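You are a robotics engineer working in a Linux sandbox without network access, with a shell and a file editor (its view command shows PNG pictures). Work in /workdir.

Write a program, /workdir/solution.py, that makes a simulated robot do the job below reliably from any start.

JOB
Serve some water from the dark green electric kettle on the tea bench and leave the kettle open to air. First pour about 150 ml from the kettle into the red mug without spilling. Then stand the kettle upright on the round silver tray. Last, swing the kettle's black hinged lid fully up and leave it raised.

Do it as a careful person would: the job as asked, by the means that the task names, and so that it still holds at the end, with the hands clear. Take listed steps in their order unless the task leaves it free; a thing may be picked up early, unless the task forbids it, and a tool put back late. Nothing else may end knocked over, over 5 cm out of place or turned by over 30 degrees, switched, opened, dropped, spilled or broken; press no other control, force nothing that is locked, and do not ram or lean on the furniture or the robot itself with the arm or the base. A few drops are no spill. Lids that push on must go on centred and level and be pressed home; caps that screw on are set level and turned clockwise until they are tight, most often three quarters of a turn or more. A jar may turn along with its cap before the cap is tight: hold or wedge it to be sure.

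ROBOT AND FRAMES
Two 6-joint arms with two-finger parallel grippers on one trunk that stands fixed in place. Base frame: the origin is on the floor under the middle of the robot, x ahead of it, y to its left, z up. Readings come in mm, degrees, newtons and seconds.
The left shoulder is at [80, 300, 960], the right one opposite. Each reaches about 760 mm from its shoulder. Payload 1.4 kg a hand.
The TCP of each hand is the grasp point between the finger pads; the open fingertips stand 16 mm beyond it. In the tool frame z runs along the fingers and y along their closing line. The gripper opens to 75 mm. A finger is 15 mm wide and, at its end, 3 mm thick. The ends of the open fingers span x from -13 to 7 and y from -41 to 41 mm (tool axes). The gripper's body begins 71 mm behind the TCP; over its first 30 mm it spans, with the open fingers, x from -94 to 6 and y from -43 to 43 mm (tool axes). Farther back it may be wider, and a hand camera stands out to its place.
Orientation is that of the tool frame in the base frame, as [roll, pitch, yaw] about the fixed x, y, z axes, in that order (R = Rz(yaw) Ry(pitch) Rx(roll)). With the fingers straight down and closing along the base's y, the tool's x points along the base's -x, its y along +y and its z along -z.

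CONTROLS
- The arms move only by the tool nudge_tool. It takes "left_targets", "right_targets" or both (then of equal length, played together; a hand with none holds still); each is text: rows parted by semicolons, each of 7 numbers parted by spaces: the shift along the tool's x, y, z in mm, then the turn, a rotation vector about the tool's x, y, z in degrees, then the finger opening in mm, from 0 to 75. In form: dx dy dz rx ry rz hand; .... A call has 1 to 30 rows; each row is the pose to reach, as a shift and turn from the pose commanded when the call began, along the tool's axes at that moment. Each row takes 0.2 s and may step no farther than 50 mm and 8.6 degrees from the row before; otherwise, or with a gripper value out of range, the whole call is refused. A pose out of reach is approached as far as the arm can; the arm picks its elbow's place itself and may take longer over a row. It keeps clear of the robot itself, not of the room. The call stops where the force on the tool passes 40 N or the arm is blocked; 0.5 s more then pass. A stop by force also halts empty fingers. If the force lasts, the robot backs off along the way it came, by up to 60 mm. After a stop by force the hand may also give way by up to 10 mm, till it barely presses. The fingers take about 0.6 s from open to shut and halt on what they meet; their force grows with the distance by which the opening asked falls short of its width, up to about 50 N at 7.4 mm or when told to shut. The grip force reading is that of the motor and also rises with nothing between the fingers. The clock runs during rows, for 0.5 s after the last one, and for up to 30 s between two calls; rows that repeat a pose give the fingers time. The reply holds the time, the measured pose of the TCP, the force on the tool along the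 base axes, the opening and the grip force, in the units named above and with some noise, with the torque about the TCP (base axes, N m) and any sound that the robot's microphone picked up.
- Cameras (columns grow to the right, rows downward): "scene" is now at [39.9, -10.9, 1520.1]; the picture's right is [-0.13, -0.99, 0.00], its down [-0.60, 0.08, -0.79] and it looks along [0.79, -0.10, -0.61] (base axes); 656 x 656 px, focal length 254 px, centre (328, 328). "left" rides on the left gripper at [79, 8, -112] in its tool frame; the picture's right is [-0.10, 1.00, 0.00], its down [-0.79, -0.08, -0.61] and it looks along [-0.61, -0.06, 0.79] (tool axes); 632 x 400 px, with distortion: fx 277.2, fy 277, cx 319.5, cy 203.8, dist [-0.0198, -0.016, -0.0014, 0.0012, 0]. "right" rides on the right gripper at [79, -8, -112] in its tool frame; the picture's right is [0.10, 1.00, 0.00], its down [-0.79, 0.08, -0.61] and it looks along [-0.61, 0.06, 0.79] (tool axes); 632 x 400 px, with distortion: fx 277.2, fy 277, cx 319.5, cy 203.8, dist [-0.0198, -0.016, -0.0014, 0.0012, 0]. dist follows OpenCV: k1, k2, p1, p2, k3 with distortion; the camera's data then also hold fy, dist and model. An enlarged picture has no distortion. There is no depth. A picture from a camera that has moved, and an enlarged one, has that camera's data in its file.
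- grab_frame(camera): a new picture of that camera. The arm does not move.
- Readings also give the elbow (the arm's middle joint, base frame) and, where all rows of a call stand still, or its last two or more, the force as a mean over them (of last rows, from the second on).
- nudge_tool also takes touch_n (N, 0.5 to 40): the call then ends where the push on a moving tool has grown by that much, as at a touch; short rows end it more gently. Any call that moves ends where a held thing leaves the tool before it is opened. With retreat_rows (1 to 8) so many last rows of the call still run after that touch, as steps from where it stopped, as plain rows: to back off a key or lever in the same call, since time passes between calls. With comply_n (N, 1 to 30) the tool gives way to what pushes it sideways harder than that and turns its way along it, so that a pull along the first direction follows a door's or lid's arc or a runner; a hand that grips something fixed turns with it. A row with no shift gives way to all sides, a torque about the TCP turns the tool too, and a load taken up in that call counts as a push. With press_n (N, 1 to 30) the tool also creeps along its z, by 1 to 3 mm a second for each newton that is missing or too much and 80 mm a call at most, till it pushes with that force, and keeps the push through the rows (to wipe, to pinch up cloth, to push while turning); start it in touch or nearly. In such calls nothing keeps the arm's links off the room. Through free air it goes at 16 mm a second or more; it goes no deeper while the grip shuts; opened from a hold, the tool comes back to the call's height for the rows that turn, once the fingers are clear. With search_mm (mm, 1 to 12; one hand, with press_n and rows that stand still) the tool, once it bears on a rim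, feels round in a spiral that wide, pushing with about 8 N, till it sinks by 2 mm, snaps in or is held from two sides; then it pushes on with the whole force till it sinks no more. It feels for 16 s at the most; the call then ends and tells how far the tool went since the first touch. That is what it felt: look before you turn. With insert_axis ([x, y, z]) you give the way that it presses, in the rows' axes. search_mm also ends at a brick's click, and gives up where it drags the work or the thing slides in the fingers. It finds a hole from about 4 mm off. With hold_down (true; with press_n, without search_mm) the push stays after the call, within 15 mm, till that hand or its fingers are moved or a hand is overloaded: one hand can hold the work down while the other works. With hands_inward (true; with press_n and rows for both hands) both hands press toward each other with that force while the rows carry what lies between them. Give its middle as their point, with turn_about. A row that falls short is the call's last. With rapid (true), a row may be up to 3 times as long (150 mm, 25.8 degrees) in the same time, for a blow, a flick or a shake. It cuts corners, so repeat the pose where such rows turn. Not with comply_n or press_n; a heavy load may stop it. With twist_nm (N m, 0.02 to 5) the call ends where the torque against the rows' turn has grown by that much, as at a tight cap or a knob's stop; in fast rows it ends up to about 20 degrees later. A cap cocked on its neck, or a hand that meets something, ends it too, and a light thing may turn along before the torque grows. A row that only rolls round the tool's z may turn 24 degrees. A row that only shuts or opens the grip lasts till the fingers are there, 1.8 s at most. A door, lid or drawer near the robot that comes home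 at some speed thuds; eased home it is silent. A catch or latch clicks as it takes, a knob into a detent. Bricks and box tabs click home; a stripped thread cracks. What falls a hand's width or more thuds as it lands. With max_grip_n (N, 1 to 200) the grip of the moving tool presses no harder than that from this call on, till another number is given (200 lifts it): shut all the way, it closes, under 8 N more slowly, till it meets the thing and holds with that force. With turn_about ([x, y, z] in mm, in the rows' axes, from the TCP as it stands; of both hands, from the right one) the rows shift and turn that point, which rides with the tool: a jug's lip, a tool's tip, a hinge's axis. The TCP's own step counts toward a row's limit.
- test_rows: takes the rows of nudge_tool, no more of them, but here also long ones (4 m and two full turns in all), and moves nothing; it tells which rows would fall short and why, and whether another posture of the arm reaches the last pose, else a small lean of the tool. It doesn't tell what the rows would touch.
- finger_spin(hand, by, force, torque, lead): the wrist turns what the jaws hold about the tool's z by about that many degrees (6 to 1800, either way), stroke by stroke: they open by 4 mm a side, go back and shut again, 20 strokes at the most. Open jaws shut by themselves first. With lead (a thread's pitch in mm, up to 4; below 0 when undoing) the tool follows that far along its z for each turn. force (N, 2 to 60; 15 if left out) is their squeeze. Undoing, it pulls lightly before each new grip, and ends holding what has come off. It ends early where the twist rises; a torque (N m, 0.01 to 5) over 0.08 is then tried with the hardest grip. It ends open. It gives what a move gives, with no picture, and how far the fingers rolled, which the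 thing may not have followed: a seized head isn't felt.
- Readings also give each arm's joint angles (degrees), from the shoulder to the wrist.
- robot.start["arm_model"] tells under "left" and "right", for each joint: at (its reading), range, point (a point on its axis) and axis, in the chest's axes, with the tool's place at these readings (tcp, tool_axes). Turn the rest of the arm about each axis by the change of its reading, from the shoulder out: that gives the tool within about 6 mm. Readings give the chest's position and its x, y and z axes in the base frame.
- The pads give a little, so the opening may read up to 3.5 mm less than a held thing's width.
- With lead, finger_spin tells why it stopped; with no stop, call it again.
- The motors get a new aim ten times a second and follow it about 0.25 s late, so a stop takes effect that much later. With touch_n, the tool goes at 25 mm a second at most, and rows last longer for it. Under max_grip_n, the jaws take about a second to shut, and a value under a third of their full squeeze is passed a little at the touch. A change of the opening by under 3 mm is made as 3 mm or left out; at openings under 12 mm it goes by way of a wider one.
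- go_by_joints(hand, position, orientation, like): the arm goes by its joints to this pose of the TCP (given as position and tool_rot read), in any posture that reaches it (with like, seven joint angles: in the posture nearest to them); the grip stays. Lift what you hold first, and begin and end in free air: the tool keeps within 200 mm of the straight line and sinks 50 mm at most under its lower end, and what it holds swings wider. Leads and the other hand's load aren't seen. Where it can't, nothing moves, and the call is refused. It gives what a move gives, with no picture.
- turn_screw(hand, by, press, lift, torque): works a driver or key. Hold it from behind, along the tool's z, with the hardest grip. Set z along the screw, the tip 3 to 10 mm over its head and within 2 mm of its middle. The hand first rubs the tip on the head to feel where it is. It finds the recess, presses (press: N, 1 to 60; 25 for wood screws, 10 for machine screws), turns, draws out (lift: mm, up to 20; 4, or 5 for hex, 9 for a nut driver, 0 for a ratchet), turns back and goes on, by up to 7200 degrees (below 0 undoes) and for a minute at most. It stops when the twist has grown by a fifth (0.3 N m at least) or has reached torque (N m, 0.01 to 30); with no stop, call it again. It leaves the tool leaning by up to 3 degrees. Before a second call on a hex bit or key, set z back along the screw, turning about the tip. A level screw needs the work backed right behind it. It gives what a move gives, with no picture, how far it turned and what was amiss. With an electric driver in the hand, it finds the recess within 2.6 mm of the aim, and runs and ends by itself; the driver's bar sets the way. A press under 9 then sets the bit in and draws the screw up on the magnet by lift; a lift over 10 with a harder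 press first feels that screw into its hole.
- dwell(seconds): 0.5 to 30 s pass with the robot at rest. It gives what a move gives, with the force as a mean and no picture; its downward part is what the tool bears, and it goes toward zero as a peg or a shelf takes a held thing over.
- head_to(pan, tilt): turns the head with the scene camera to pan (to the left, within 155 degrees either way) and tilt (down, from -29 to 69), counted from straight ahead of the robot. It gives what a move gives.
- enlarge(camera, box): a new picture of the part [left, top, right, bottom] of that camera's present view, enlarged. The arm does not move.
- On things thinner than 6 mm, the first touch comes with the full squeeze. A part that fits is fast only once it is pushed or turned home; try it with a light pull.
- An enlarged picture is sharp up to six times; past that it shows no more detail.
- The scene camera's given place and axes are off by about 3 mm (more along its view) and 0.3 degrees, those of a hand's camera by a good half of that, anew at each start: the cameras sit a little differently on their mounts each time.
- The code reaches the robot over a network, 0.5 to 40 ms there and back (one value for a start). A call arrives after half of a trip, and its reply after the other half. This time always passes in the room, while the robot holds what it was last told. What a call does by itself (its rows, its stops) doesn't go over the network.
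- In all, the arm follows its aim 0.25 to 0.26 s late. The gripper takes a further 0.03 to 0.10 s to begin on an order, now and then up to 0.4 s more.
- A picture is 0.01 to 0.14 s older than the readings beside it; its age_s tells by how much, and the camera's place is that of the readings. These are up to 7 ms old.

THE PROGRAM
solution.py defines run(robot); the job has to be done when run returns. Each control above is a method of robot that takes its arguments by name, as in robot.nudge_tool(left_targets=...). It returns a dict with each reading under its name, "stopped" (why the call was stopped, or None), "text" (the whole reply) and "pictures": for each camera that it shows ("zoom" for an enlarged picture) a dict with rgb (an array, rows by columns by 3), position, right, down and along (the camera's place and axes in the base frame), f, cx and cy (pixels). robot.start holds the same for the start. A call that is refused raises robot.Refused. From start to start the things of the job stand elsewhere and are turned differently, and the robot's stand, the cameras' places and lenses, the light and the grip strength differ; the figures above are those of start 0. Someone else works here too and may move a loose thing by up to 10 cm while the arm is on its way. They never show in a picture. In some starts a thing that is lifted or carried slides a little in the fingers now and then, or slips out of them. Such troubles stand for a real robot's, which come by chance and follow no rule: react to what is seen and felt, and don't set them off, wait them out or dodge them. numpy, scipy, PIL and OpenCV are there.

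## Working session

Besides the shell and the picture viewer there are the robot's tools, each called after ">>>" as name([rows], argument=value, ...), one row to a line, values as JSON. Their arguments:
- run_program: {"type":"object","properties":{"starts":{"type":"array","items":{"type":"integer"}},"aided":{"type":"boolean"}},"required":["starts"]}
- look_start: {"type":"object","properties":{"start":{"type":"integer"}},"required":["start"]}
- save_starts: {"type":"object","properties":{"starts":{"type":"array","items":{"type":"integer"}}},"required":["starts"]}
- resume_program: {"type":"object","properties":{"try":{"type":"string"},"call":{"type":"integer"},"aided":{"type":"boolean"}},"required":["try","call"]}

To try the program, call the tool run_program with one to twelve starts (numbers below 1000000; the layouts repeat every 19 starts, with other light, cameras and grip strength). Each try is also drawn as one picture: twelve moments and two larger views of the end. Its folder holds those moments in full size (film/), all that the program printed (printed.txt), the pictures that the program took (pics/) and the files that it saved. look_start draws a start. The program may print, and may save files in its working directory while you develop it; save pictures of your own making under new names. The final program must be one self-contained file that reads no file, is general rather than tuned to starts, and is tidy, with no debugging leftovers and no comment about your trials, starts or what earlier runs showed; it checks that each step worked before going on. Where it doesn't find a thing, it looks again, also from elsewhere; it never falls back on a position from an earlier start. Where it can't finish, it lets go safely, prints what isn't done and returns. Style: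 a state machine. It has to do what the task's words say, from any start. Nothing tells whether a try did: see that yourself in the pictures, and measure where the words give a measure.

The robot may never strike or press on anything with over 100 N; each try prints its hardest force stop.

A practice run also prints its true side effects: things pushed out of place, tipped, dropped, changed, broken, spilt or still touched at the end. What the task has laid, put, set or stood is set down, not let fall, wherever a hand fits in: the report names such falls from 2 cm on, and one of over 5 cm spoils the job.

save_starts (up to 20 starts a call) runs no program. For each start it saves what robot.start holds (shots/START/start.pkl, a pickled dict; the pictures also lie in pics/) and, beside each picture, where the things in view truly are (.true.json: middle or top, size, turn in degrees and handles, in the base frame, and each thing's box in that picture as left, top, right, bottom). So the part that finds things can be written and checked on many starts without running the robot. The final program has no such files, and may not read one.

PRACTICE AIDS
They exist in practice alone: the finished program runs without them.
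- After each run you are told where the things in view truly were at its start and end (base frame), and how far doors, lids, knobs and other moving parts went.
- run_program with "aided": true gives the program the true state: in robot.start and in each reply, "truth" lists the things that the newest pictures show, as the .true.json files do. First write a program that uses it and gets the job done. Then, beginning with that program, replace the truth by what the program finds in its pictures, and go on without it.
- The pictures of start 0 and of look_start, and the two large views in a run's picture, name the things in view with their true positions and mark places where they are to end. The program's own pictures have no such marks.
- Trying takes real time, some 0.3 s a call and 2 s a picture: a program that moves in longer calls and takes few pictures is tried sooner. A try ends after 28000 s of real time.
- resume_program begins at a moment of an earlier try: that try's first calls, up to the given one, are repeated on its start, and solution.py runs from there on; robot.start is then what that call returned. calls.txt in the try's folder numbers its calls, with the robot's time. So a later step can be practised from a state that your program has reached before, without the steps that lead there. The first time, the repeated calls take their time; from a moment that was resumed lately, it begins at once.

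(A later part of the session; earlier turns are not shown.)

View /tmp/m.png

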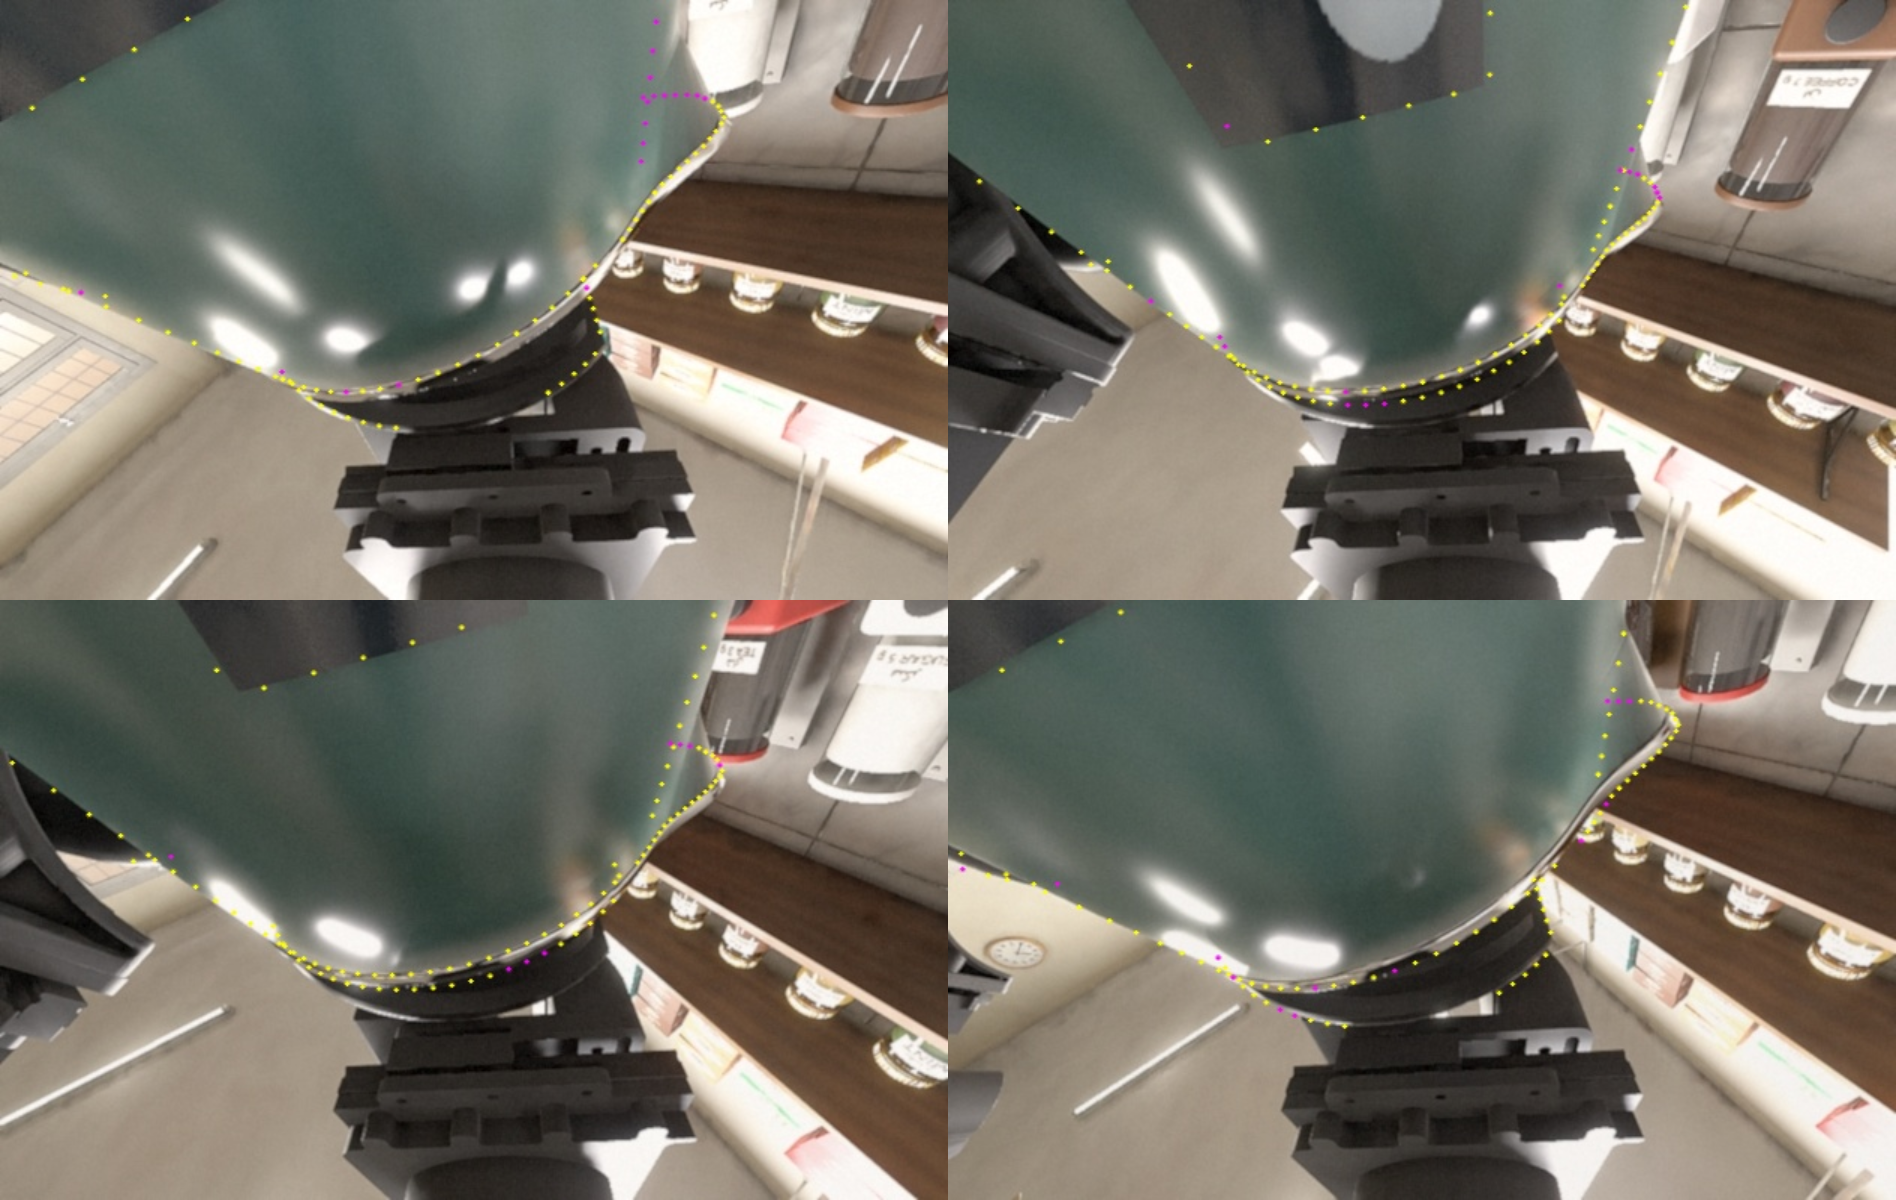

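```bash
cd /workdir && ls && wc -l src/*.py && cat build.sh && cat src/g_job.py
```

```text
__pycache__
build.sh
dev
final_050.py
final_051.py
geo.py
lg
mont.py
pics
resume.sh
runs
shots
sm
solution.py
src
src_028
src_034
src_037
src_041
src_044
src_049
src_050
src_051
start0
  204 src/a_math.py
  175 src/c_vision.py
  186 src/d_things.py
  222 src/e_arm.py
  272 src/f_plan.py
  480 src/g_job.py
   58 src/x_truth.py
  195 src/y_dev.py
    6 src/z_block.py
   21 src/z_move.py
 1819 total
#!/bin/bash
cd /workdir; cat src/a_math.py src/c_vision.py src/d_things.py src/e_arm.py src/f_plan.py src/g_job.py > solution.py
for f in "$@"; do cat $f >> solution.py; done; python3 -m py_compile solution.py

# ---------------------------------------------------------------- the job

SERVING, ML_PER_DEGREE = 150.0, 21.0
OPENING = 52.0


class Job:
    """A state machine. Each state does one step, checks it, and returns the next state."""

    def __init__(self, robot):
        self.robot = robot
        self.left, self.right = self.arms = Arm(robot, "left"), Arm(robot, "right")
        self.head, self.layout = Head(robot, self.arms), Layout()
        self.engaged = {}           # the arms whose fingers are at the kettle, and how deep
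        self.held = None            # the kettle's pose in the right tool's frame, while it is carried
        self.tipping = None         # the kettle's tilt, while its spout is over the mug
        self.wrists = None          # the right wrist's bend at each of the TILTS
        self.water = 0.0            # ml seen in the mug
        self.poured = self.lid_touched = self.unlatched = False
        self.troubles = self.rounds = self.turns = self.regrips = self.swings = 0

    def run(self):
        state = self.prepare
        while state:
            try:
                state = state()
            except (Trouble, self.robot.Refused) as trouble:
                print("Trouble in %s: %s" % (state.__name__, trouble))
                self.troubles += 1
                state = self.recover if self.troubles < 9 else self.give_up if self.troubles < 12 else None
        left_over = "\n".join("Not done: " + step for step in self.steps_left())
        print(left_over or "Done: about %.0f ml poured." % self.water)

    def served(self):
        return self.poured and self.layout.on_tray()

    def steps_left(self):
        layout = self.layout
        stands = self.held is None and layout.kettle is not None
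        steps = {"pouring the water into the mug": self.water > SERVING - 20,
                 "standing the kettle on the tray": stands and layout.on_tray(),
                 "raising the lid": layout.lid > LID_OPEN - 8}
        return [step for step, done in steps.items() if not done]

    # ------------------------------------------------------------ states

    def prepare(self):
        """Takes the hands out of the head camera's way."""
        for arm in self.arms:
            arm.follow(list(np.linspace(arm.goal, arm.rest, 30)[1:]), Arm.FREE)
        return self.survey

    def survey(self):
        """Finds the things anew, with the hands clear, and chooses the next step by what it sees."""
        layout = self.layout
        kettle = mug = tray = None
        for pan, tilt in ((0, 45), (22, 40), (-22, 40), (0, 58)):
            self.robot.head_to(pan=pan, tilt=tilt)
            self.head.wide()
            kettle = self.find_kettle() if kettle is None else kettle
            mug = self.find_mug() if mug is None else mug
            tray = self.find_tray() if tray is None else tray
            if kettle is not None and mug is not None and tray is not None:
                break
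        else:
            raise Trouble("the kettle, the mug and the tray are not all to be seen")
        layout.kettle, layout.mug, layout.tray = kettle, mug, tray
        layout.edge = layout.edge or front_edge(self.head.whole, [kettle[:3, 3], mug, tray])
        self.rounds += 1
        if self.rounds > 16 or self.troubles > 6:
            return None
        self.unlatched = self.unlatched or layout.lid > 10
        if not self.served():
            return self.take if layout.taking(self.right.links, kettle) > -min(self.turns, 4) else self.turn
        if layout.lid > LID_OPEN - (4 if self.swings < 3 else 8):
            return None
        if layout.opening(self.arms, kettle, self.unlatched) < 0:
            return self.turn
        return self.swing if self.unlatched else self.unlatch

    def turn(self):
        """Slides the kettle round where it stands, so that the hands can do the next step."""
        plan = self.layout.turn_for_opening if self.served() else self.layout.turn_for_taking
        arm, grip, path = plan(self.arms)
        self.grasp(arm, grip)
        self.slide(arm, grip, path)
        arm.settle(8, 1)
        self.turns += 1
        self.let_go(arm)
        self.park(arm)
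        return self.survey

    def take(self):
        """Grips the kettle for carrying, slides it to where it is easy to bear, and lifts it."""
        right, layout = self.right, self.layout
        self.grasp(right, CARRY_GRIP, SINK)
        spot = layout.lifting_spots(right.links)[0]
        self.slide(right, CARRY_GRIP, layout.slide_to(carried(right.links, np.zeros(3), spot)))
        self.held = inv(CARRY_GRIP)
        if self.poured:
            return self.place
        self.haul(self.before_mug(), 1)
        return self.put_back if self.askew(self.held) else self.carry

    def put_back(self):
        """Stands the kettle where it last stood, to take it anew."""
        right, layout = self.right, self.layout
        self.regrips += 1
        self.haul(layout.putting_back(right.links, self.held) @ inv(self.held), -1)
        self.set_down(layout.putting_back(right.links, self.held))
        self.park(right)
        return self.survey

    def carry(self):
        """Brings the kettle, tilted but not yet pouring, above the place from which it pours."""
        right = self.right
        self.mug_moved()
        right.trace(self.layout.route(right.links, right.target, self.before_mug(), self.held), Arm.LOADED, self.load())
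        right.settle(5)
        return self.aim

    def aim(self):
        """Sets the left camera where it sees into the mug, and lines it up by the mug."""
        left, right, layout = self.left, self.right, self.layout
        tools = [right.target] + [self.tipped(layout.mug, tilt) for tilt in (FIRST_TILT, 75, 100)]
        joints = [right.joints_for(T) for T in tools]
        others, aims = (np.vstack([right.links.balls(q, right.width) for q in way])
                        for way in (joints, [right.lead(q, self.load()) for q in joints]))
        kettles = [T @ self.held for T in tools[1:]]
        viewpoint = layout.viewpoint(left, kettles, np.vstack([others, self.kettle_balls()]), aims)
        left.travel(viewpoint, layout.clearance(right.balls(), self.kettle_balls()), 0.0)
        left.settle()
        if self.mug_moved():
            self.park(left)
            return self.carry
        mug, mouth = shift(*layout.mug), shift(z=MUG_HEIGHT)
        view = left.look(right.balls())
        reds = sorted(patches(view, RED, BENCH + 45, 1500, 14000), key=lambda place: np.linalg.norm(place - layout.mug))
        view = left.look(right.balls(), (reds + [layout.mug])[0], 130)
        seen = self.mug_in(view, [shift(*place[:2], BENCH) for place in reds[:1]] + around(mug, 30))
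        left.correct(seen @ mouth, mug @ mouth, 10.0)
        left.follow([viewpoint], Arm.GENTLE)
        return self.pour

    def pour(self):
        """Tilts in steps that cannot overfill the mug, keeping the spout over it, till the mug holds the serving."""
        left, right, layout = self.left, self.right, self.layout
        mug, in_hand, place = shift(*layout.mug), self.held, layout.mug
        self.tipping = FIRST_TILT
        right.line(self.tipped(place, self.tipping), Arm.LOADED)
        right.settle(3)
        for _ in range(120):
            mouth = apply(mug, MUG_HEIGHT * UP)
            view = left.look(right.balls(), (mouth + apply(right.pose @ in_hand, [-20, 0, 160])) / 2, 160)
            mug = self.mug_in(view, around(mug, 25))
            kettle = self.kettle_over(view, mug, right.pose @ in_hand)
            in_hand = inv(right.pose) @ kettle
            view.balls = np.vstack([view.balls, placed(kettle, KETTLE_BALLS[2:4])])
            least, most = water_in(view, mug)
            self.water = max(self.water, least)
            self.poured = self.water > SERVING - 10 or self.tipping >= LAST_TILT
            if self.poured or self.askew(in_hand):
                break
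            wanted = apply(right.target @ self.held, SPOUT) - place - MUG_HEIGHT * UP
            miss = wanted - (apply(kettle, SPOUT) - apply(mug, MUG_HEIGHT * UP))
            place = place + 0.8 * miss
            step = max(min(8, 60 - self.tipping), np.clip(0.75 * (SERVING - most) / ML_PER_DEGREE, 0.3, 2))
            self.tip(place, self.tipping + step * (np.linalg.norm(miss) < 9))
            if self.tipping > 60:
                right.read(self.robot.dwell(seconds=2.5))
        self.tip(place, FIRST_TILT)
        self.tipping = None
        if self.askew(in_hand):
            self.held = in_hand
        self.park(left)
        return self.place if self.poured else self.put_back

    def place(self):
        """Stands the kettle on the tray."""
        right, layout = self.right, self.layout
        self.tray_moved()
        self.haul(layout.landing(self.arms, self.held) @ inv(self.held), -1)
        if self.tray_moved():
            return self.place
        self.set_down(layout.landing(self.arms, self.held))
        self.park(right)
        return self.survey

    def unlatch(self):
        """Tugs at the knob, harder each time, while the right hand holds the kettle down, till the lid comes free."""
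        left, right, K = self.left, self.right, self.layout.kettle
        _, hold, knob = self.layout.unlatching(self.arms, K)
        self.reach(left, knob, lookout=LOOKOUT)
        self.grasp(right, hold, HOLD_SINK)
        self.shut(left)
        left.centre, right.centre = apply(inv(knob), KNOB), np.array([0, 0, -12 - HOLD_SINK])
        self.lid_touched, pull = True, 0.0
        for most in range(12, 33, 4):
            pulls = np.r_[np.linspace(pull, most, 11)[1:], [most] * 6, np.linspace(most, 2.2, 11)[1:]]
            loads = dict(zip(self.arms, zip(*(tug(K, pull) for pull in pulls))))
            nudge(self.robot, {arm: [arm.aim(arm.goal, load) for load in loads[arm]] for arm in self.arms})
            pull = pulls[-1]
            self.unlatched = left.pose[2, 3] > left.target[2, 3] + 12 or self.lid_in_hand(0.0) >= LID_AJAR
            if self.unlatched:
                break
        left.line(shift(z=8 * self.unlatched) @ left.target, Arm.CREEP)
        self.release()
        if not self.unlatched:
            raise Trouble("the lid does not come free")
        return self.survey

    def swing(self):
        """Leads the unlatched lid by its knob round the hinge, up to its stop."""
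        left, layout = self.left, self.layout
        if layout.lid <= 10:
            layout.lid = LID_AJAR
        knob = layout.lifting(left.links, layout.kettle, np.linspace(layout.lid, LID_OPEN + 6, 3))[1]
        self.reach(left, lid_pose(layout.lid) @ knob, lookout=LOOKOUT)
        self.shut(left)
        K = left.target @ inv(lid_pose(layout.lid) @ knob)
        self.swings += 1

        def lead_to(angle):
            left.trace([K @ lid_pose(a) @ knob for a in np.linspace(layout.lid, angle, 12)], Arm.GENTLE)
            layout.lid = min(angle, LID_OPEN)

        if layout.lid < 15:
            lead_to(15.0)
            if self.lid_in_hand(15.0) <= 5:
                layout.lid, self.unlatched = 0.0, False
                raise Trouble("the lid does not rise")
        for angle in (45.0, 70.0, LID_OPEN + 0.5 * self.swings):
            if angle > layout.lid:
                lead_to(angle)
                K = shift(*0.8 * (left.pose - left.target)[:3, 3]) @ K      # give way to the hinge
        self.let_go(left, 46.0)
        self.park(left)
        return self.survey

    def recover(self):
        """Goes on with the kettle if it is still in the hand; else clears the hands and looks again."""
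        self.poured = self.poured or self.water > SERVING - 20
        if self.held is None or self.right.width < 12:
            self.held = self.tipping = None
            self.release()
            return self.survey
        foot = apply(self.right.pose @ self.held, ring(BODY[0, 0], 0))
        if foot[:, 2].min() > BENCH + 25 and not self.right.load.any():
            self.right.hang(self.load())
        if self.tipping is not None:
            self.tip(self.layout.mug, FIRST_TILT)
            self.tipping = None
        self.park(self.left)
        return self.place if self.poured else self.put_back

    def give_up(self):
        """Stands the kettle where it last stood, and lets go."""
        if self.held is not None and self.right.width >= 12:
            self.set_down(self.layout.putting_back(self.right.links, self.held))
        self.held = None
        self.release()

    # ------------------------------------------------------------ looking

    def find_kettle(self):
        for place in patches(self.head.whole, GREEN, BENCH + 85, 3000, 60000)[:3]:
            view = self.head.close(place + 40 * UP, 240)
            kettle = kettle_near(view, place, (0.0, LID_OPEN) if self.lid_touched else (0.0,))
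            if kettle is None:
                continue
            if self.lid_touched:
                self.layout.lid = lid_angle(view, kettle)
            if self.layout.kettle is None:
                self.head.rise += BENCH - kettle[2, 3]
                self.head.whole.frame[2, 3] += BENCH - kettle[2, 3]
                kettle[2, 3] = BENCH
            return standing(kettle[:3, 3], bearing(kettle[:, 0]))

    def find_mug(self):
        for place in patches(self.head.whole, RED, BENCH + 45, 1500, 14000)[:4]:
            view = self.head.close(place, 130, self.kettle_balls())
            mug = best_fit(view, mug_model, around(shift(*place[:2], BENCH), 15), spread([20, 20, 6], [0.3, 0.3, 0.01]))
            if mug is not None:
                return np.r_[mug[:2, 3], BENCH]

    def find_tray(self):
        for place in round_places(self.head.whole):
            view = self.head.close(place, 170, self.kettle_balls())
            tray = best_fit(view, tray_model, [shift(*place[:2], BENCH)], spread([12, 12, 1], [0.3, 0.3, 0.01]))
            if tray is not None:
                return np.r_[tray[:2, 3], BENCH]

    def mug_moved(self):
        self.head.wide()
        before, now = self.layout.mug, self.find_mug()
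        if now is not None and np.linalg.norm(now - before) > 12:
            self.layout.mug = now
        return self.layout.mug is not before

    def tray_moved(self):
        self.head.wide()
        before, now = self.layout.tray, self.find_tray()
        if now is not None and np.linalg.norm(now - before) > 8:
            self.layout.tray = now
        return self.layout.tray is not before

    def mug_in(self, view, guesses):
        mug = best_fit(view, mug_model, guesses, spread(20, [2, 2, 0.01], MUG_HEIGHT * UP))
        if mug is None:
            raise Trouble("the left camera does not see the mug")
        return mug

    def kettle_over(self, view, mug, expected):
        """The pouring kettle's pose. The view tells in what direction the spout lies, and the right arm how high."""
        score, share, steady = fit(view, kettle_model, expected, spread(2, 0.6, SPOUT))
        jumps = [fit(view, kettle_model, T, spread(10, 3, SPOUT)) for T in around(expected, 25)]
        kettle = best_of([(1.4 * score, share, steady)] + jumps)
        if kettle is None:
            kettle = steady if share > 0.5 else self.swung_kettle(view)     # in its expected place it needs less proof
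        if kettle is None:
            raise Trouble("the kettle is not seen over the mug")
        spout = apply(kettle, SPOUT)
        excess = spout[2] - mug[2, 3] - apply(self.right.pose @ self.held, SPOUT)[2] + BENCH
        sight = spout - view.frame[:3, 3]
        return shift(*sight * (np.clip(excess, -5, 5) - excess) / sight[2]) @ kettle

    def lid_in_hand(self, expected):
        """The angle of the slightly open lid, seen from the hand at its knob."""
        view = self.left.look(self.right.balls())
        kettle = best_fit(view, partial(kettle_model, lid=expected), around(self.layout.kettle, 8), spread(8, 2, KNOB))
        if kettle is None:
            raise Trouble("the left camera does not see the kettle")
        return lid_angle(view, kettle, 30)

    def kettle_balls(self):
        if self.held is not None:
            return placed(self.right.pose @ self.held, KETTLE_BALLS)
        return NOTHING if self.layout.kettle is None else self.layout.kettle_balls()

    def swung_kettle(self, view):
        """The pose of a carried kettle that has swung round in the fingers, or None."""
        guesses = [self.right.pose @ swung(roll, yaw) for roll, yaw in itertools.product(range(-48, 25, 12), repeat=2)]
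        return best_fit(view, partial(kettle_model, lid=self.layout.lid), guesses, spread(10, 6, BAR), 0.72)

    def askew(self, held):
        """Whether the kettle hangs too crooked to pour from."""
        return gap(held, inv(CARRY_GRIP))[1] > 18 + 3 * self.regrips

    def check_load(self):
        """Sees that the kettle hangs in the hand, and how."""
        if self.right.width < 12:
            raise Trouble("the kettle is not in the hand")
        believed, model = self.right.pose @ self.held, partial(kettle_model, lid=self.layout.lid)
        view = self.head.close(apply(believed, 110 * UP), 210)
        kettle = best_fit(view, model, around(believed, 15), spread(10, 4, BAR), 0.72)
        if kettle is None:
            kettle = self.swung_kettle(view)
        if kettle is not None:
            self.held = inv(self.right.pose) @ kettle
        self.right.centre = apply(self.held, MASS_CENTRE)

    # ------------------------------------------------------------ handling

    def other(self, arm):
        return self.right if arm is self.left else self.left

    def load(self):
        return np.r_[(WEIGHT - self.water / 100) * UP, 0, 0, 0]

    def spout(self):
        """Where the spout is, in the frame of a kettle held just as planned."""
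        return apply(CARRY_GRIP @ self.held, SPOUT)

    def tipped(self, mug, tilt):
        return pouring(self.right.links, self.spout(), mug, tilt, np.interp(tilt, TILTS, self.wrists)) @ CARRY_GRIP

    def before_mug(self):
        self.wrists = self.layout.pouring_wrists(self.right.links, self.spout())
        return self.tipped(self.layout.mug, FIRST_TILT)

    def tip(self, mug, tilt):
        tilts = np.linspace(self.tipping, tilt, int(abs(tilt - self.tipping) / 2) + 2)[1:]
        pace = Arm.CREEP if tilt >= self.tipping else Arm.LOADED
        self.right.trace([self.tipped(mug, t) for t in tilts], pace, self.load())
        self.tipping = tilt

    def line_up(self, arm, grip, scatter):
        """Sets the arm's idea of its pose right by how its camera sees the kettle, and tells by how much."""
        K, model = self.layout.kettle, partial(kettle_model, lid=self.layout.lid)
        arm.settle()
        view = arm.look(self.other(arm).balls())
        seen = best_fit(view, model, around(K, scatter), spread(scatter, 1 + scatter / 8, BAR))
        miss = math.inf if seen is None else gap(K @ grip, seen @ grip)[0]
        if miss > 25 + 1.4 * scatter:
            raise Trouble("the kettle is not where it was")
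        arm.correct(seen @ grip, K @ grip)
        return miss

    def reach(self, arm, grip, sink=0.0, lookout=None):
        """Brings the open fingers to the grip on the kettle, lining the hand up by its camera on the way."""
        layout, T = self.layout, self.layout.kettle @ grip
        far, near = backed(T, FAR, sink), backed(T, NEAR, sink)
        clearance = layout.clearance(layout.kettle_balls(), self.other(arm).balls())
        arm.travel(arm.joints_for(far if lookout is None else T @ lookout), clearance, OPENING)
        self.line_up(arm, grip, 15)
        arm.trace(between(arm.target, far) + between(far, near), Arm.GENTLE)
        for _ in range(3):
            if self.line_up(arm, grip, 5) < 9:
                break
            arm.line(near, Arm.GENTLE)
        self.engaged[arm] = sink
        arm.line(backed(T, 0, sink), Arm.GENTLE)
        arm.settle()

    def shut(self, arm):
        arm.fingers(0.0)
        if not 14 < arm.width < 32:
            raise Trouble("the %s hand holds %.0f mm" % (arm.side, arm.width))
        arm.relax()

    def grasp(self, arm, grip, sink=0.0):
        """Takes the kettle by its handle."""
        self.reach(arm, grip, sink)
        if sink:
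            arm.fingers(31.0)
            arm.line(self.layout.kettle @ grip, Arm.GENTLE)
            arm.settle(3, 1)
        self.shut(arm)

    def slide(self, arm, grip, path):
        """Slides the kettle over the bench, bearing a part of its weight."""
        arm.centre = apply(inv(grip), MASS_CENTRE)
        share = min(0.75, EASY_SAG / max(sag(arm.links, arm.joints_for(K @ grip), inv(grip)) for K in path))
        arm.trace([K @ grip for K in path], Arm.GENTLE, share * self.load())
        K = arm.pose @ inv(grip)
        self.layout.kettle = standing(np.r_[K[:2, 3], path[-1][2, 3]], bearing(K[:, 0]))

    def haul(self, goal, order):
        """Carries the kettle to the first (order 1) or last (-1) easy place toward the goal, and looks at it there."""
        right, load = self.right, self.load()
        way = [right.joints_for(T) for T in self.layout.route(right.links, right.target, goal, self.held)]
        easy = EASY_SAG - 10 * (order > 0)      # friction adds to the sag of a rising arm
        rest = min(range(len(way))[::order], key=lambda i: max(easy, sag(right.links, way[i], self.held, load[2])))
        right.follow(way[:rest + 1], Arm.LOADED, load)
        right.settle(5)
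        self.check_load()

    def set_down(self, K):
        """Lowers the kettle to the pose K, lets it turn upright in an eased grip, and lets go."""
        right, T = self.right, K @ inv(self.held)
        above = self.layout.route(right.links, right.target, T, self.held)
        right.trace(above + between(above[-1], T), Arm.GENTLE, NO_LOAD)
        (self.layout.kettle, T), self.held = settling(K, self.held), None
        right.fingers(right.width + 2)
        with suppress(Trouble):     # the move ends early where the handle comes loose in the eased grip
            right.line(T, Arm.CREEP)
        self.let_go(right)

    def let_go(self, arm, opening=36.0):
        arm.relax()
        arm.fingers(max(arm.grip, opening))
        T, sink = arm.target, self.engaged.pop(arm)
        arm.trace([backed(T, distance, sink) for distance in np.linspace(0, FAR, 10)], Arm.GENTLE)

    def park(self, arm):
        arm.travel(arm.rest, self.layout.clearance(self.kettle_balls(), self.other(arm).balls()), arm.grip)

    def release(self):
        """Takes both hands off the kettle and out of the way."""
        for arm in self.arms:
            if arm in self.engaged:
                self.let_go(arm)
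        if self.layout.kettle is not None:
            for arm in self.arms:
                self.park(arm)


def run(robot):
    Job(robot).run()
```

```bash
cd /workdir && cat src/c_vision.py src/d_things.py
```

```text
# ---------------------------------------------------------------- fitting outlines to pictures

GREEN, RED, EDGE = range(3)     # what marks an outline: green inside it, red inside it, or any contrast
ENOUGH = 0.62                   # the share of a thing's outline that has to be found


def unit(v):
    return v / (np.linalg.norm(v, axis=-1, keepdims=True) + 1e-9)


def ring(radius, z, start=0.0, end=360.0):
    a = np.radians(np.linspace(start, end, int(abs(end - start) / 4) + 2))
    return np.column_stack([radius * np.cos(a), radius * np.sin(a), np.full(len(a), float(z))])


def traced(corners, step=4.0):
    """Evenly spaced points along a chain of corners."""
    corners = np.asarray(corners, float)
    way = np.concatenate([[0.0], np.cumsum(np.linalg.norm(np.diff(corners, axis=0), axis=1))])
    n = max(2, round(way[-1] / step))
    return np.column_stack([np.interp((np.arange(n) + 0.5) * way[-1] / n, way, c) for c in corners.T])


def outline(eye, corners, cue, inside=None, radius=0.0, step=4.0):
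    """Rows of point, outward direction across the line of sight, and cue. With no inside, both flanks of a tube."""
    points = traced(corners, step)
    across = unit(np.cross(points - eye, np.gradient(points, axis=0)))
    if inside is None:
        points, across = np.vstack([points, points]), np.vstack([across, -across])
    else:
        across *= np.sign(((points - inside) * across).sum(1, keepdims=True))
    return np.column_stack([points + radius * across, across, np.full(len(points), cue)])


def flanks(eye, profile, cue):
    """The two sides of a turned body with this profile of (radius, z)."""
    r, z = traced(profile).T
    cosine = (r - np.gradient(r, z) * (z - eye[2])) / math.hypot(eye[0], eye[1])
    if np.abs(cosine).max() > 0.97:
        return np.zeros((0, 7))
    angles = [math.atan2(eye[1], eye[0]) + side * np.arccos(cosine) for side in (1, -1)]
    sides = [np.column_stack([r * np.cos(a), r * np.sin(a), z]) for a in angles]
    return np.vstack([outline(eye, side, cue, UP * z.mean()) for side in sides])


def rounded(eye, centre, radii):
    """The outline of an ellipsoid."""
    sight = unit((eye - centre) / radii)
    u = unit(np.cross(sight, [0.1, 0.2, 1.0]))
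    circle = ring(1, 0)[:, :2] @ [u, np.cross(sight, u)]
    return outline(eye, centre + radii * circle, EDGE, centre, step=2.5)


def unhidden(eye, rows, solid):
    """The rows whose line of sight passes through no part of the solid."""
    points = rows[:, :3] + 1.5 * rows[:, 3:6]
    path = points[:, None] + unit(eye - points)[:, None] * np.r_[4:40:4, 40:220:9][:, None]
    return rows[~solid(path).any(1)]


def spread(shifts, turns, about=(0, 0, 0)):
    """The covariance of a pose that is unsure by these shifts along, and turns about, its own axes through a point."""
    twists = np.eye(6)
    twists[3:, :3] = np.cross(about, np.eye(3)) * math.pi / 180
    twists *= np.r_[np.broadcast_to(shifts, 3), np.broadcast_to(turns, 3)][:, None]
    return twists.T @ twists


class View:
    """A picture, its camera, and the balls (centre and radius) of what may stand in front."""

    def __init__(self, picture, balls):
        axes = np.column_stack([picture["right"], picture["down"], picture["along"]])
        self.frame = pose(Rotation.from_matrix(axes).as_matrix(), picture["position"])
        self.f, self.centre = picture["f"], np.array([picture["cx"], picture["cy"]])
        self.size = np.array(picture["rgb"].shape[1::-1])
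        self.balls = balls
        self.logs = np.log(cv2.GaussianBlur(np.asarray(picture["rgb"], np.float32), (0, 0), 0.8) + 8)
        hue = self.logs[..., 1] - self.logs[..., 0]
        hue -= np.median(np.append(hue[np.abs(hue + 0.08) < 0.2], -0.08))
        green, red = np.clip((hue - 0.12) / 0.24, 0, 1), np.clip((-hue - 0.12) / 0.6, 0, 1)
        self.cues = np.dstack([green, red, self.logs.mean(2)])

    def project(self, points):
        local = apply(inv(self.frame), points)
        return self.centre + self.f * local[..., :2] / np.maximum(local[..., 2:], 1.0)

    def on_level(self, pixels, z):
        """Where the pixels' rays meet the height z."""
        pixels = (np.asarray(pixels, float) - self.centre) / self.f
        rays = np.concatenate([pixels, np.ones_like(pixels[..., :1])], -1) @ self.frame[:3, :3].T
        return self.frame[:3, 3] + rays * (z - self.frame[2, 3]) / rays[..., 2:]

    def sample(self, image, points):
        uv = self.project(points).astype(np.float32)
        return cv2.remap(image, uv[..., 0], uv[..., 1], cv2.INTER_LINEAR, borderMode=cv2.BORDER_REPLICATE)

    def shows(self, points):
        uv = self.project(points)
        return (sight_gaps(self.frame[:3, 3], points, self.balls) > 0) & ((uv > 3) & (uv < self.size - 4)).all(1)

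    def edges(self, model, T, offsets):
        """The model's visible outline at the pose T, and how strongly an edge peaks at each offset across it."""
        rows = model(apply(inv(T), self.frame[:3, 3]))
        rows = rows[self.shows(apply(T, rows[:, :3]))]
        if len(rows) == 0:
            return rows, np.zeros((0, len(offsets)))
        points, across = apply(T, rows[:, :3]), rows[:, 3:6] @ T[:3, :3].T
        along = unit(np.cross(across, points - self.frame[:3, 3]))
        lines = points[:, None] + across[:, None] * offsets[:, None]
        half = max(0.7, offsets[1] - offsets[0]) * across[:, None]
        beside = [lines + a * along[:, None] for a in (-1.2, 0, 1.2)]
        step = sum(self.sample(self.cues, line - half) - self.sample(self.cues, line + half) for line in beside) / 3
        contrast = np.abs(step[..., EDGE]) + 0.4 * np.abs(step[..., GREEN]) + 0.4 * np.abs(step[..., RED])
        cue = rows[:, 6:] if offsets[-1] > 10 else EDGE     # colour finds an outline from afar, contrast places it
        strength = np.where(cue == GREEN, step[..., GREEN], np.where(cue == RED, step[..., RED], contrast))
        strength = cv2.GaussianBlur(np.maximum(strength, 0), (5, 1), 1.0)
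        peak = (strength > np.roll(strength, 1, 1)) & (strength >= np.roll(strength, -1, 1))
        peak[:, [0, -1]] = False
        peaks = peak * strength ** 2 / (strength ** 2 + 0.15 ** 2)
        return rows, peaks / np.maximum(1.0, peaks.sum(1, keepdims=True) / max(1.5, offsets[-1] / 8))


def evidence(view, model, T, width=1.5):
    """How many more of the model's visible points lie on edges than would by chance."""
    offsets = np.linspace(-2.5 * width, 2.5 * width, 17)
    rows, peaks = view.edges(model, T, offsets)
    return (peaks @ np.exp(-0.5 * (offsets / width) ** 2)).sum() - 0.25 * len(rows)


def fit(view, model, guess, unsure, reaches=(20.0, 10.0, 8.0, 5.0, 3.0)):
    """Lays the model's outline on the view's edges near the guess; gives the evidence, the share found and the pose."""
    prior = np.linalg.inv(unsure)
    random = np.random.default_rng(1)
    twist, T, share = np.zeros(6), guess, 0.0
    for reach in reaches:
        offsets = np.linspace(-reach, reach, 65 if reach > 5 else 25)
        rows, peaks = view.edges(model, T, offsets)
        if len(rows) < 20:
            return -math.inf, 0.0, guess
        J = np.column_stack([rows[:, 3:6], np.cross(rows[:, :3], rows[:, 3:6]) * math.pi / 180])
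        JJ = (J[:, :, None] * J[:, None, :]).reshape(-1, 36)
        scatter = np.linalg.inv(prior + JJ.mean(0).reshape(6, 6) * (1.5 / reach) ** 2)
        steps = random.multivariate_normal(np.zeros(6), scatter, 80 if reach > 5 else 8, check_valid="ignore")
        steps[0] = 0
        for width in np.maximum(reach / np.array([5.0, 9.0, 16.0]), 0.6):
            kernel = np.exp(-0.5 * ((offsets[:, None] - offsets) / width) ** 2)
            masses, moments = peaks @ kernel, (peaks * offsets) @ kernel
            for _ in range(4):
                cells = np.rint((steps @ J.T + reach) / (offsets[1] - offsets[0])).astype(int)
                at = np.arange(len(rows)), np.clip(cells, 0, len(offsets) - 1)
                mass = masses[at]
                trust = 0.5 / width ** 2 / (mass + 0.2)
                normal = ((trust * mass) @ JJ).reshape(-1, 6, 6) + prior
                steps = np.linalg.solve(normal, ((trust * moments[at]) @ J - prior @ twist)[..., None])[..., 0]
        best = np.argmax(np.log(mass + 0.2).sum(1) - ((twist + steps) @ prior * (twist + steps)).sum(1))
        twist, share = twist + steps[best], (mass[best] > 0.15).sum() / max(len(rows), 80)
        T = T @ pose(Rotation.from_rotvec(steps[best, 3:], degrees=True).as_matrix(), steps[best, :3])
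    return evidence(view, model, T, 0.9), share, T


def best_of(fits, least=ENOUGH):
    """The pose of the best fit, or None where too small a share of its outline is found."""
    _, share, T = max(fits, key=lambda result: result[0])
    return T if share > least else None


def best_fit(view, model, guesses, unsure, least=ENOUGH):
    return best_of([fit(view, model, guess, unsure) for guess in guesses], least)


def around(T, distance):
    """The pose, and the same shifted to six sides."""
    return [T] + [shift(*distance * (heading(a) + 0.5 * (-1) ** (a // 60) * UP)) @ T for a in range(0, 360, 60)]

# ---------------------------------------------------------------- the things

BENCH = 920.0       # height of the bench top

# The kettle's frame stands on the middle of its foot, with x toward the handle.
BODY = np.array([[77.7, 16.6], [69.5, 105], [59.6, 195.6]])
HANDLE = np.array([[x, 0, z] for x, z in [(64, 180.5), (99.5, 180.5), (110, 177), (118.5, 168.5), (122.5, 157.5),
                                          (127, 67.5), (123, 58), (115, 50), (105.5, 45.5), (78, 45.5)]])
BAR, BAR_SLANT = np.array([124.0, 0, 126]), -2.8
SPOUT = np.array([-81.0, 0, 196])
LIP = [r * heading(a) + 196.5 * UP for r, a in [(60.5, 140), (63.3, 156), (73.5, 168), (79.5, 174), (81, 180),
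                                                (79.5, 186), (73.5, 192), (63.3, 204), (60.5, 220)]]
GAUGE = np.array([r * heading(a) + z * UP for r, a, z in [(76.8, -111.5, 35), (65.8, -111.5, 145.5),
                                                          (65.8, -92.7, 145.5), (76.8, -92.7, 35), (76.8, -111.5, 35)]])
SWITCH = np.array([[100, -10, 26.3], [123, -10, 26.3], [123, 10, 26.3], [100, 10, 26.3]]) @ rot(UP, -59).T
LID = np.vstack([ring(56.8, 200.5, -135.5, 135.5), [56.8 * heading(-135.5) + 200.5 * UP]])
KNOB, KNOB_RADII = np.array([-14.5, 0, 223]), np.array([11.5, 11.5, 6.7])
HINGE, LID_AJAR, LID_OPEN = np.array([59.3, 0, 199]), 3.0, 82.0
KETTLE_BALLS = np.array([[0, 0, 45, 86], [0, 0, 110, 76], [0, 0, 170, 68], [-14, 0, 218, 18], [-68, 0, 186, 20],
                         [112, 0, 56, 24], [124, 0, 95, 22], [124, 0, 132, 22], [108, 0, 170, 24], [57, -96, 26, 20.0]])

MUG_RADIUS, MUG_BORE, MUG_HEIGHT, MUG_DEPTH = 39.4, 35.6, 97.5, 92.0
MUG_BALLS = np.array([[0, 0, 62, 54], [0, 0, 28, 48]]
                     + [[*point, 30] for point in ring(54, 50)[::8]])       # its handle may be anywhere
ML_PER_MM = 3.9
TRAY_RADIUS, TRAY_FLOOR, TRAY_HEIGHT = 115.5, 68.5, 19.0
TRAY_BALLS = np.array([[*point, 20] for point in ring(TRAY_RADIUS - 14, TRAY_HEIGHT - 20)[::6]])


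def lid_pose(angle):
    return shift(*HINGE) @ pose(rot([0, 1, 0], angle), np.zeros(3)) @ shift(*-HINGE)


def in_body(points):
    z = points[..., 2]
    top = np.where(points[..., 0] > -42, 199, 192)
    return (np.hypot(points[..., 0], points[..., 1]) < np.interp(z, BODY[:, 1], BODY[:, 0]) - 1.5) & (z > 0) & (z < top)


def in_kettle(points, lid):
    x, y, z = np.moveaxis(points, -1, 0)
    across, up = x - 102 + 0.05 * (z - 113), np.abs(z - 113) - 44.5
    loop = np.hypot(np.maximum(across, 0), np.maximum(up, 0)) + np.minimum(np.maximum(across, up), 0) - 23
    handle = np.hypot(loop, y) < 11
    local = apply(inv(lid_pose(lid)), points)
    cover = (np.hypot(local[..., 0], local[..., 1]) < 58) & (local[..., 0] > -42) & (np.abs(local[..., 2] - 199) < 4.5)
    return in_body(points) | (handle & (x > 60)) | cover | ((((local - KNOB) / KNOB_RADII) ** 2).sum(-1) < 1)


def green_parts(eye, span=135):
    return np.vstack([flanks(eye, BODY, GREEN), outline(eye, ring(*BODY[0]), GREEN, 1e4 * UP),
                      outline(eye, ring(*BODY[2], -span, span), GREEN, -1e4 * UP)])


def lid_parts(eye, lid):
    T = lid_pose(lid)
    eye = apply(inv(T), eye)
    plug = [outline(eye, LID - 8.5 * UP, EDGE, 200 * UP)] if lid > 30 else []
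    rows = np.vstack([outline(eye, LID, EDGE, 200 * UP, 3), rounded(eye, KNOB, KNOB_RADII), *plug])
    return np.column_stack([apply(T, rows[:, :3]), rows[:, 3:6] @ T[:3, :3].T, rows[:, 6]])


def body_model(eye):
    return unhidden(eye, green_parts(eye, 180), in_body)


def lid_model(eye, lid):
    return unhidden(eye, lid_parts(eye, lid), lambda points: in_kettle(points, lid))


def kettle_model(eye, lid=0.0):
    rows = np.vstack([green_parts(eye), lid_parts(eye, lid), outline(eye, HANDLE, EDGE, radius=11),
                      outline(eye, GAUGE, EDGE, GAUGE[:4].mean(0)), outline(eye, SWITCH, EDGE, SWITCH.mean(0), 2),
                      outline(eye, LIP, EDGE, 197 * UP, step=3)])
    return unhidden(eye, rows, lambda points: in_kettle(points, lid))


def mug_model(eye):
    near, top = bearing(eye), MUG_HEIGHT * UP
    bore = outline(eye, ring(MUG_BORE, MUG_HEIGHT), RED, top, step=2.5) * [1, 1, 1, -1, -1, -1, 1]
    return np.vstack([bore, flanks(eye, [[38.2, 8], [38.8, MUG_HEIGHT]], RED),
                      outline(eye, ring(MUG_RADIUS, MUG_HEIGHT, near + 95, near + 265), RED, top, step=2.5),
                      outline(eye, ring(38.2, 4, near - 80, near + 80), RED, top)])


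def tray_model(eye):
    return np.vstack([outline(eye, ring(TRAY_RADIUS, TRAY_HEIGHT), EDGE, TRAY_HEIGHT * UP),
                      outline(eye, ring(TRAY_FLOOR, 4), EDGE, 4 * UP, step=8)])


def patches(view, cue, height, least, most):
    """The places, at this height and within reach, of the green or red patches that cover so many square mm."""
    count, _, stats, middles = cv2.connectedComponentsWithStats((view.cues[..., cue] > 0.6).astype(np.uint8))
    found = []
    for i in range(1, count):
        place = view.on_level(middles[i], height)
        depth = apply(inv(view.frame), place)[2]
        area = stats[i, cv2.CC_STAT_AREA] * (depth / view.f) ** 2
        if depth > 0 and least < area < most and 200 < place[0] < 850 and abs(place[1]) < 650:
            found.append((area, place))
    return [place for _, place in sorted(found, key=lambda item: -item[0])]


def from_above(view, z):
    """The picture's log brightness as a map at the height z, 2 mm a cell, and the cells' places."""
    places = np.stack(np.meshgrid(np.arange(150.0, 900, 2), np.arange(-640.0, 640, 2), [z], indexing="ij"), -1)[:, :, 0]
    return view.sample(view.cues, places)[..., EDGE], places


def round_places(view):
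    """The likeliest places of a bright disc of the tray's size."""
    light, places = from_above(view, BENCH + TRAY_HEIGHT)
    light = cv2.GaussianBlur(light, (0, 0), 1.2)
    pad = int(TRAY_RADIUS / 2) + 6
    light = np.pad(light, pad, mode="edge")
    score = np.zeros(places.shape[:2], np.float32)
    for direction in ring(1, 0)[::2, :2]:
        inner, outer = (np.roll(light, -np.rint(direction * r / 2).astype(int), (0, 1))[pad:-pad, pad:-pad]
                        for r in (TRAY_RADIUS - 5, TRAY_RADIUS + 6))
        score += np.clip(inner - outer, -0.3, 0.3)
    found = []
    for _ in range(3):
        i, j = np.unravel_index(score.argmax(), score.shape)
        found.append(places[i, j])
        score[max(i - 20, 0):i + 20, max(j - 20, 0):j + 20] = -np.inf
    return found


def front_edge(view, things):
    """The bench's front edge, the first long straight line in front of the things: its inward normal and its offset."""
    best, sides = None, np.arange(-450.0, 450, 6)
    for angle in np.arange(-16, 16.1, 0.5):
        normal, along = heading(angle), heading(angle + 90)
        offsets = np.arange(max(170, min(p @ normal for p in things) - 30), 150, -2)
        light = view.sample(view.cues, offsets[:, None, None] * normal + sides[:, None] * along + BENCH * UP)[..., EDGE]
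        steps = np.abs(np.median(light[2:] - light[:-2], axis=1))
        if best is None or (steps ** 2).sum() > best[0]:
            best = (steps ** 2).sum(), normal, offsets[1 + np.argmax(steps > min(0.12, 0.5 * steps.max()))]
    return best[1:]


def wall_colours(view, mug):
    """Depths below the mug's rim, and at each the blueness of the inner wall where the view shows it."""
    eye = apply(inv(mug), view.frame[:3, 3])
    depths = np.arange(4.0, MUG_DEPTH - 1)
    wall = ring(MUG_BORE, MUG_HEIGHT, bearing(eye) + 120, bearing(eye) + 240) - depths[:, None, None] * UP
    mouth = wall + (eye - wall) * ((MUG_HEIGHT - wall[..., 2:]) / (eye[2] - wall[..., 2:]))
    wall = apply(mug, wall)
    seen = np.hypot(mouth[..., 0], mouth[..., 1]) < MUG_BORE - 1.8
    seen &= view.shows(wall.reshape(-1, 3)).reshape(seen.shape)
    logs = view.sample(view.logs, wall)
    rows = np.flatnonzero(seen.sum(1) >= 6)
    return depths[rows], np.array([np.median((logs[i, :, 2] - logs[i, :, 0])[seen[i]]) for i in rows])


def water_in(view, mug):
    """The least and the most water, in ml, that the view into the mug allows."""
    depths, blue = wall_colours(view, mug)
    if len(depths) < 20:
        return 0.0, math.inf
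    steps = np.array([blue[i + 1:i + 4].mean() - blue[max(0, i - 4):i - 1].mean() for i in range(12, len(blue) - 2)])
    if steps.max() < 0.05:
        return 0.0, (MUG_DEPTH - depths[-4]) * ML_PER_MM
    i = 12 + steps.argmax()
    rises = np.maximum(np.diff(blue[i - 3:i + 3]), 0)
    water = (MUG_DEPTH - (depths[i - 3:i + 2] + 0.5) @ rises / rises.sum()) * ML_PER_MM
    return water, water


def kettle_near(view, place, lids):
    """The pose of a standing kettle near the place."""
    body = best_fit(view, body_model, around(shift(*place[:2], BENCH), 30), spread([25, 25, 6], [0.3, 0.3, 0.01]), 0.5)
    if body is None:
        return None
    fits, poses = [], np.array([standing(body[:3, 3], yaw) for yaw in range(0, 360, 5)])
    for model in (partial(kettle_model, lid=lid) for lid in lids):
        scores = np.array([evidence(view, model, T, 2.5) for T in poses])
        tops = np.flatnonzero((scores >= np.roll(scores, 1)) & (scores >= np.roll(scores, -1)))
        likely = poses[tops[np.argsort(-scores[tops])[:4]]]
        fits += [fit(view, model, T, spread([8, 8, 6], [0.5, 0.5, 4]), (12.0, 6.0, 3.0)) for T in likely]
    return best_of(fits, 0.6)


def lid_angle(view, kettle, most=LID_OPEN + 2):
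    return max(range(int(most) + 1), key=lambda lid: evidence(view, partial(lid_model, lid=lid), kettle))
```

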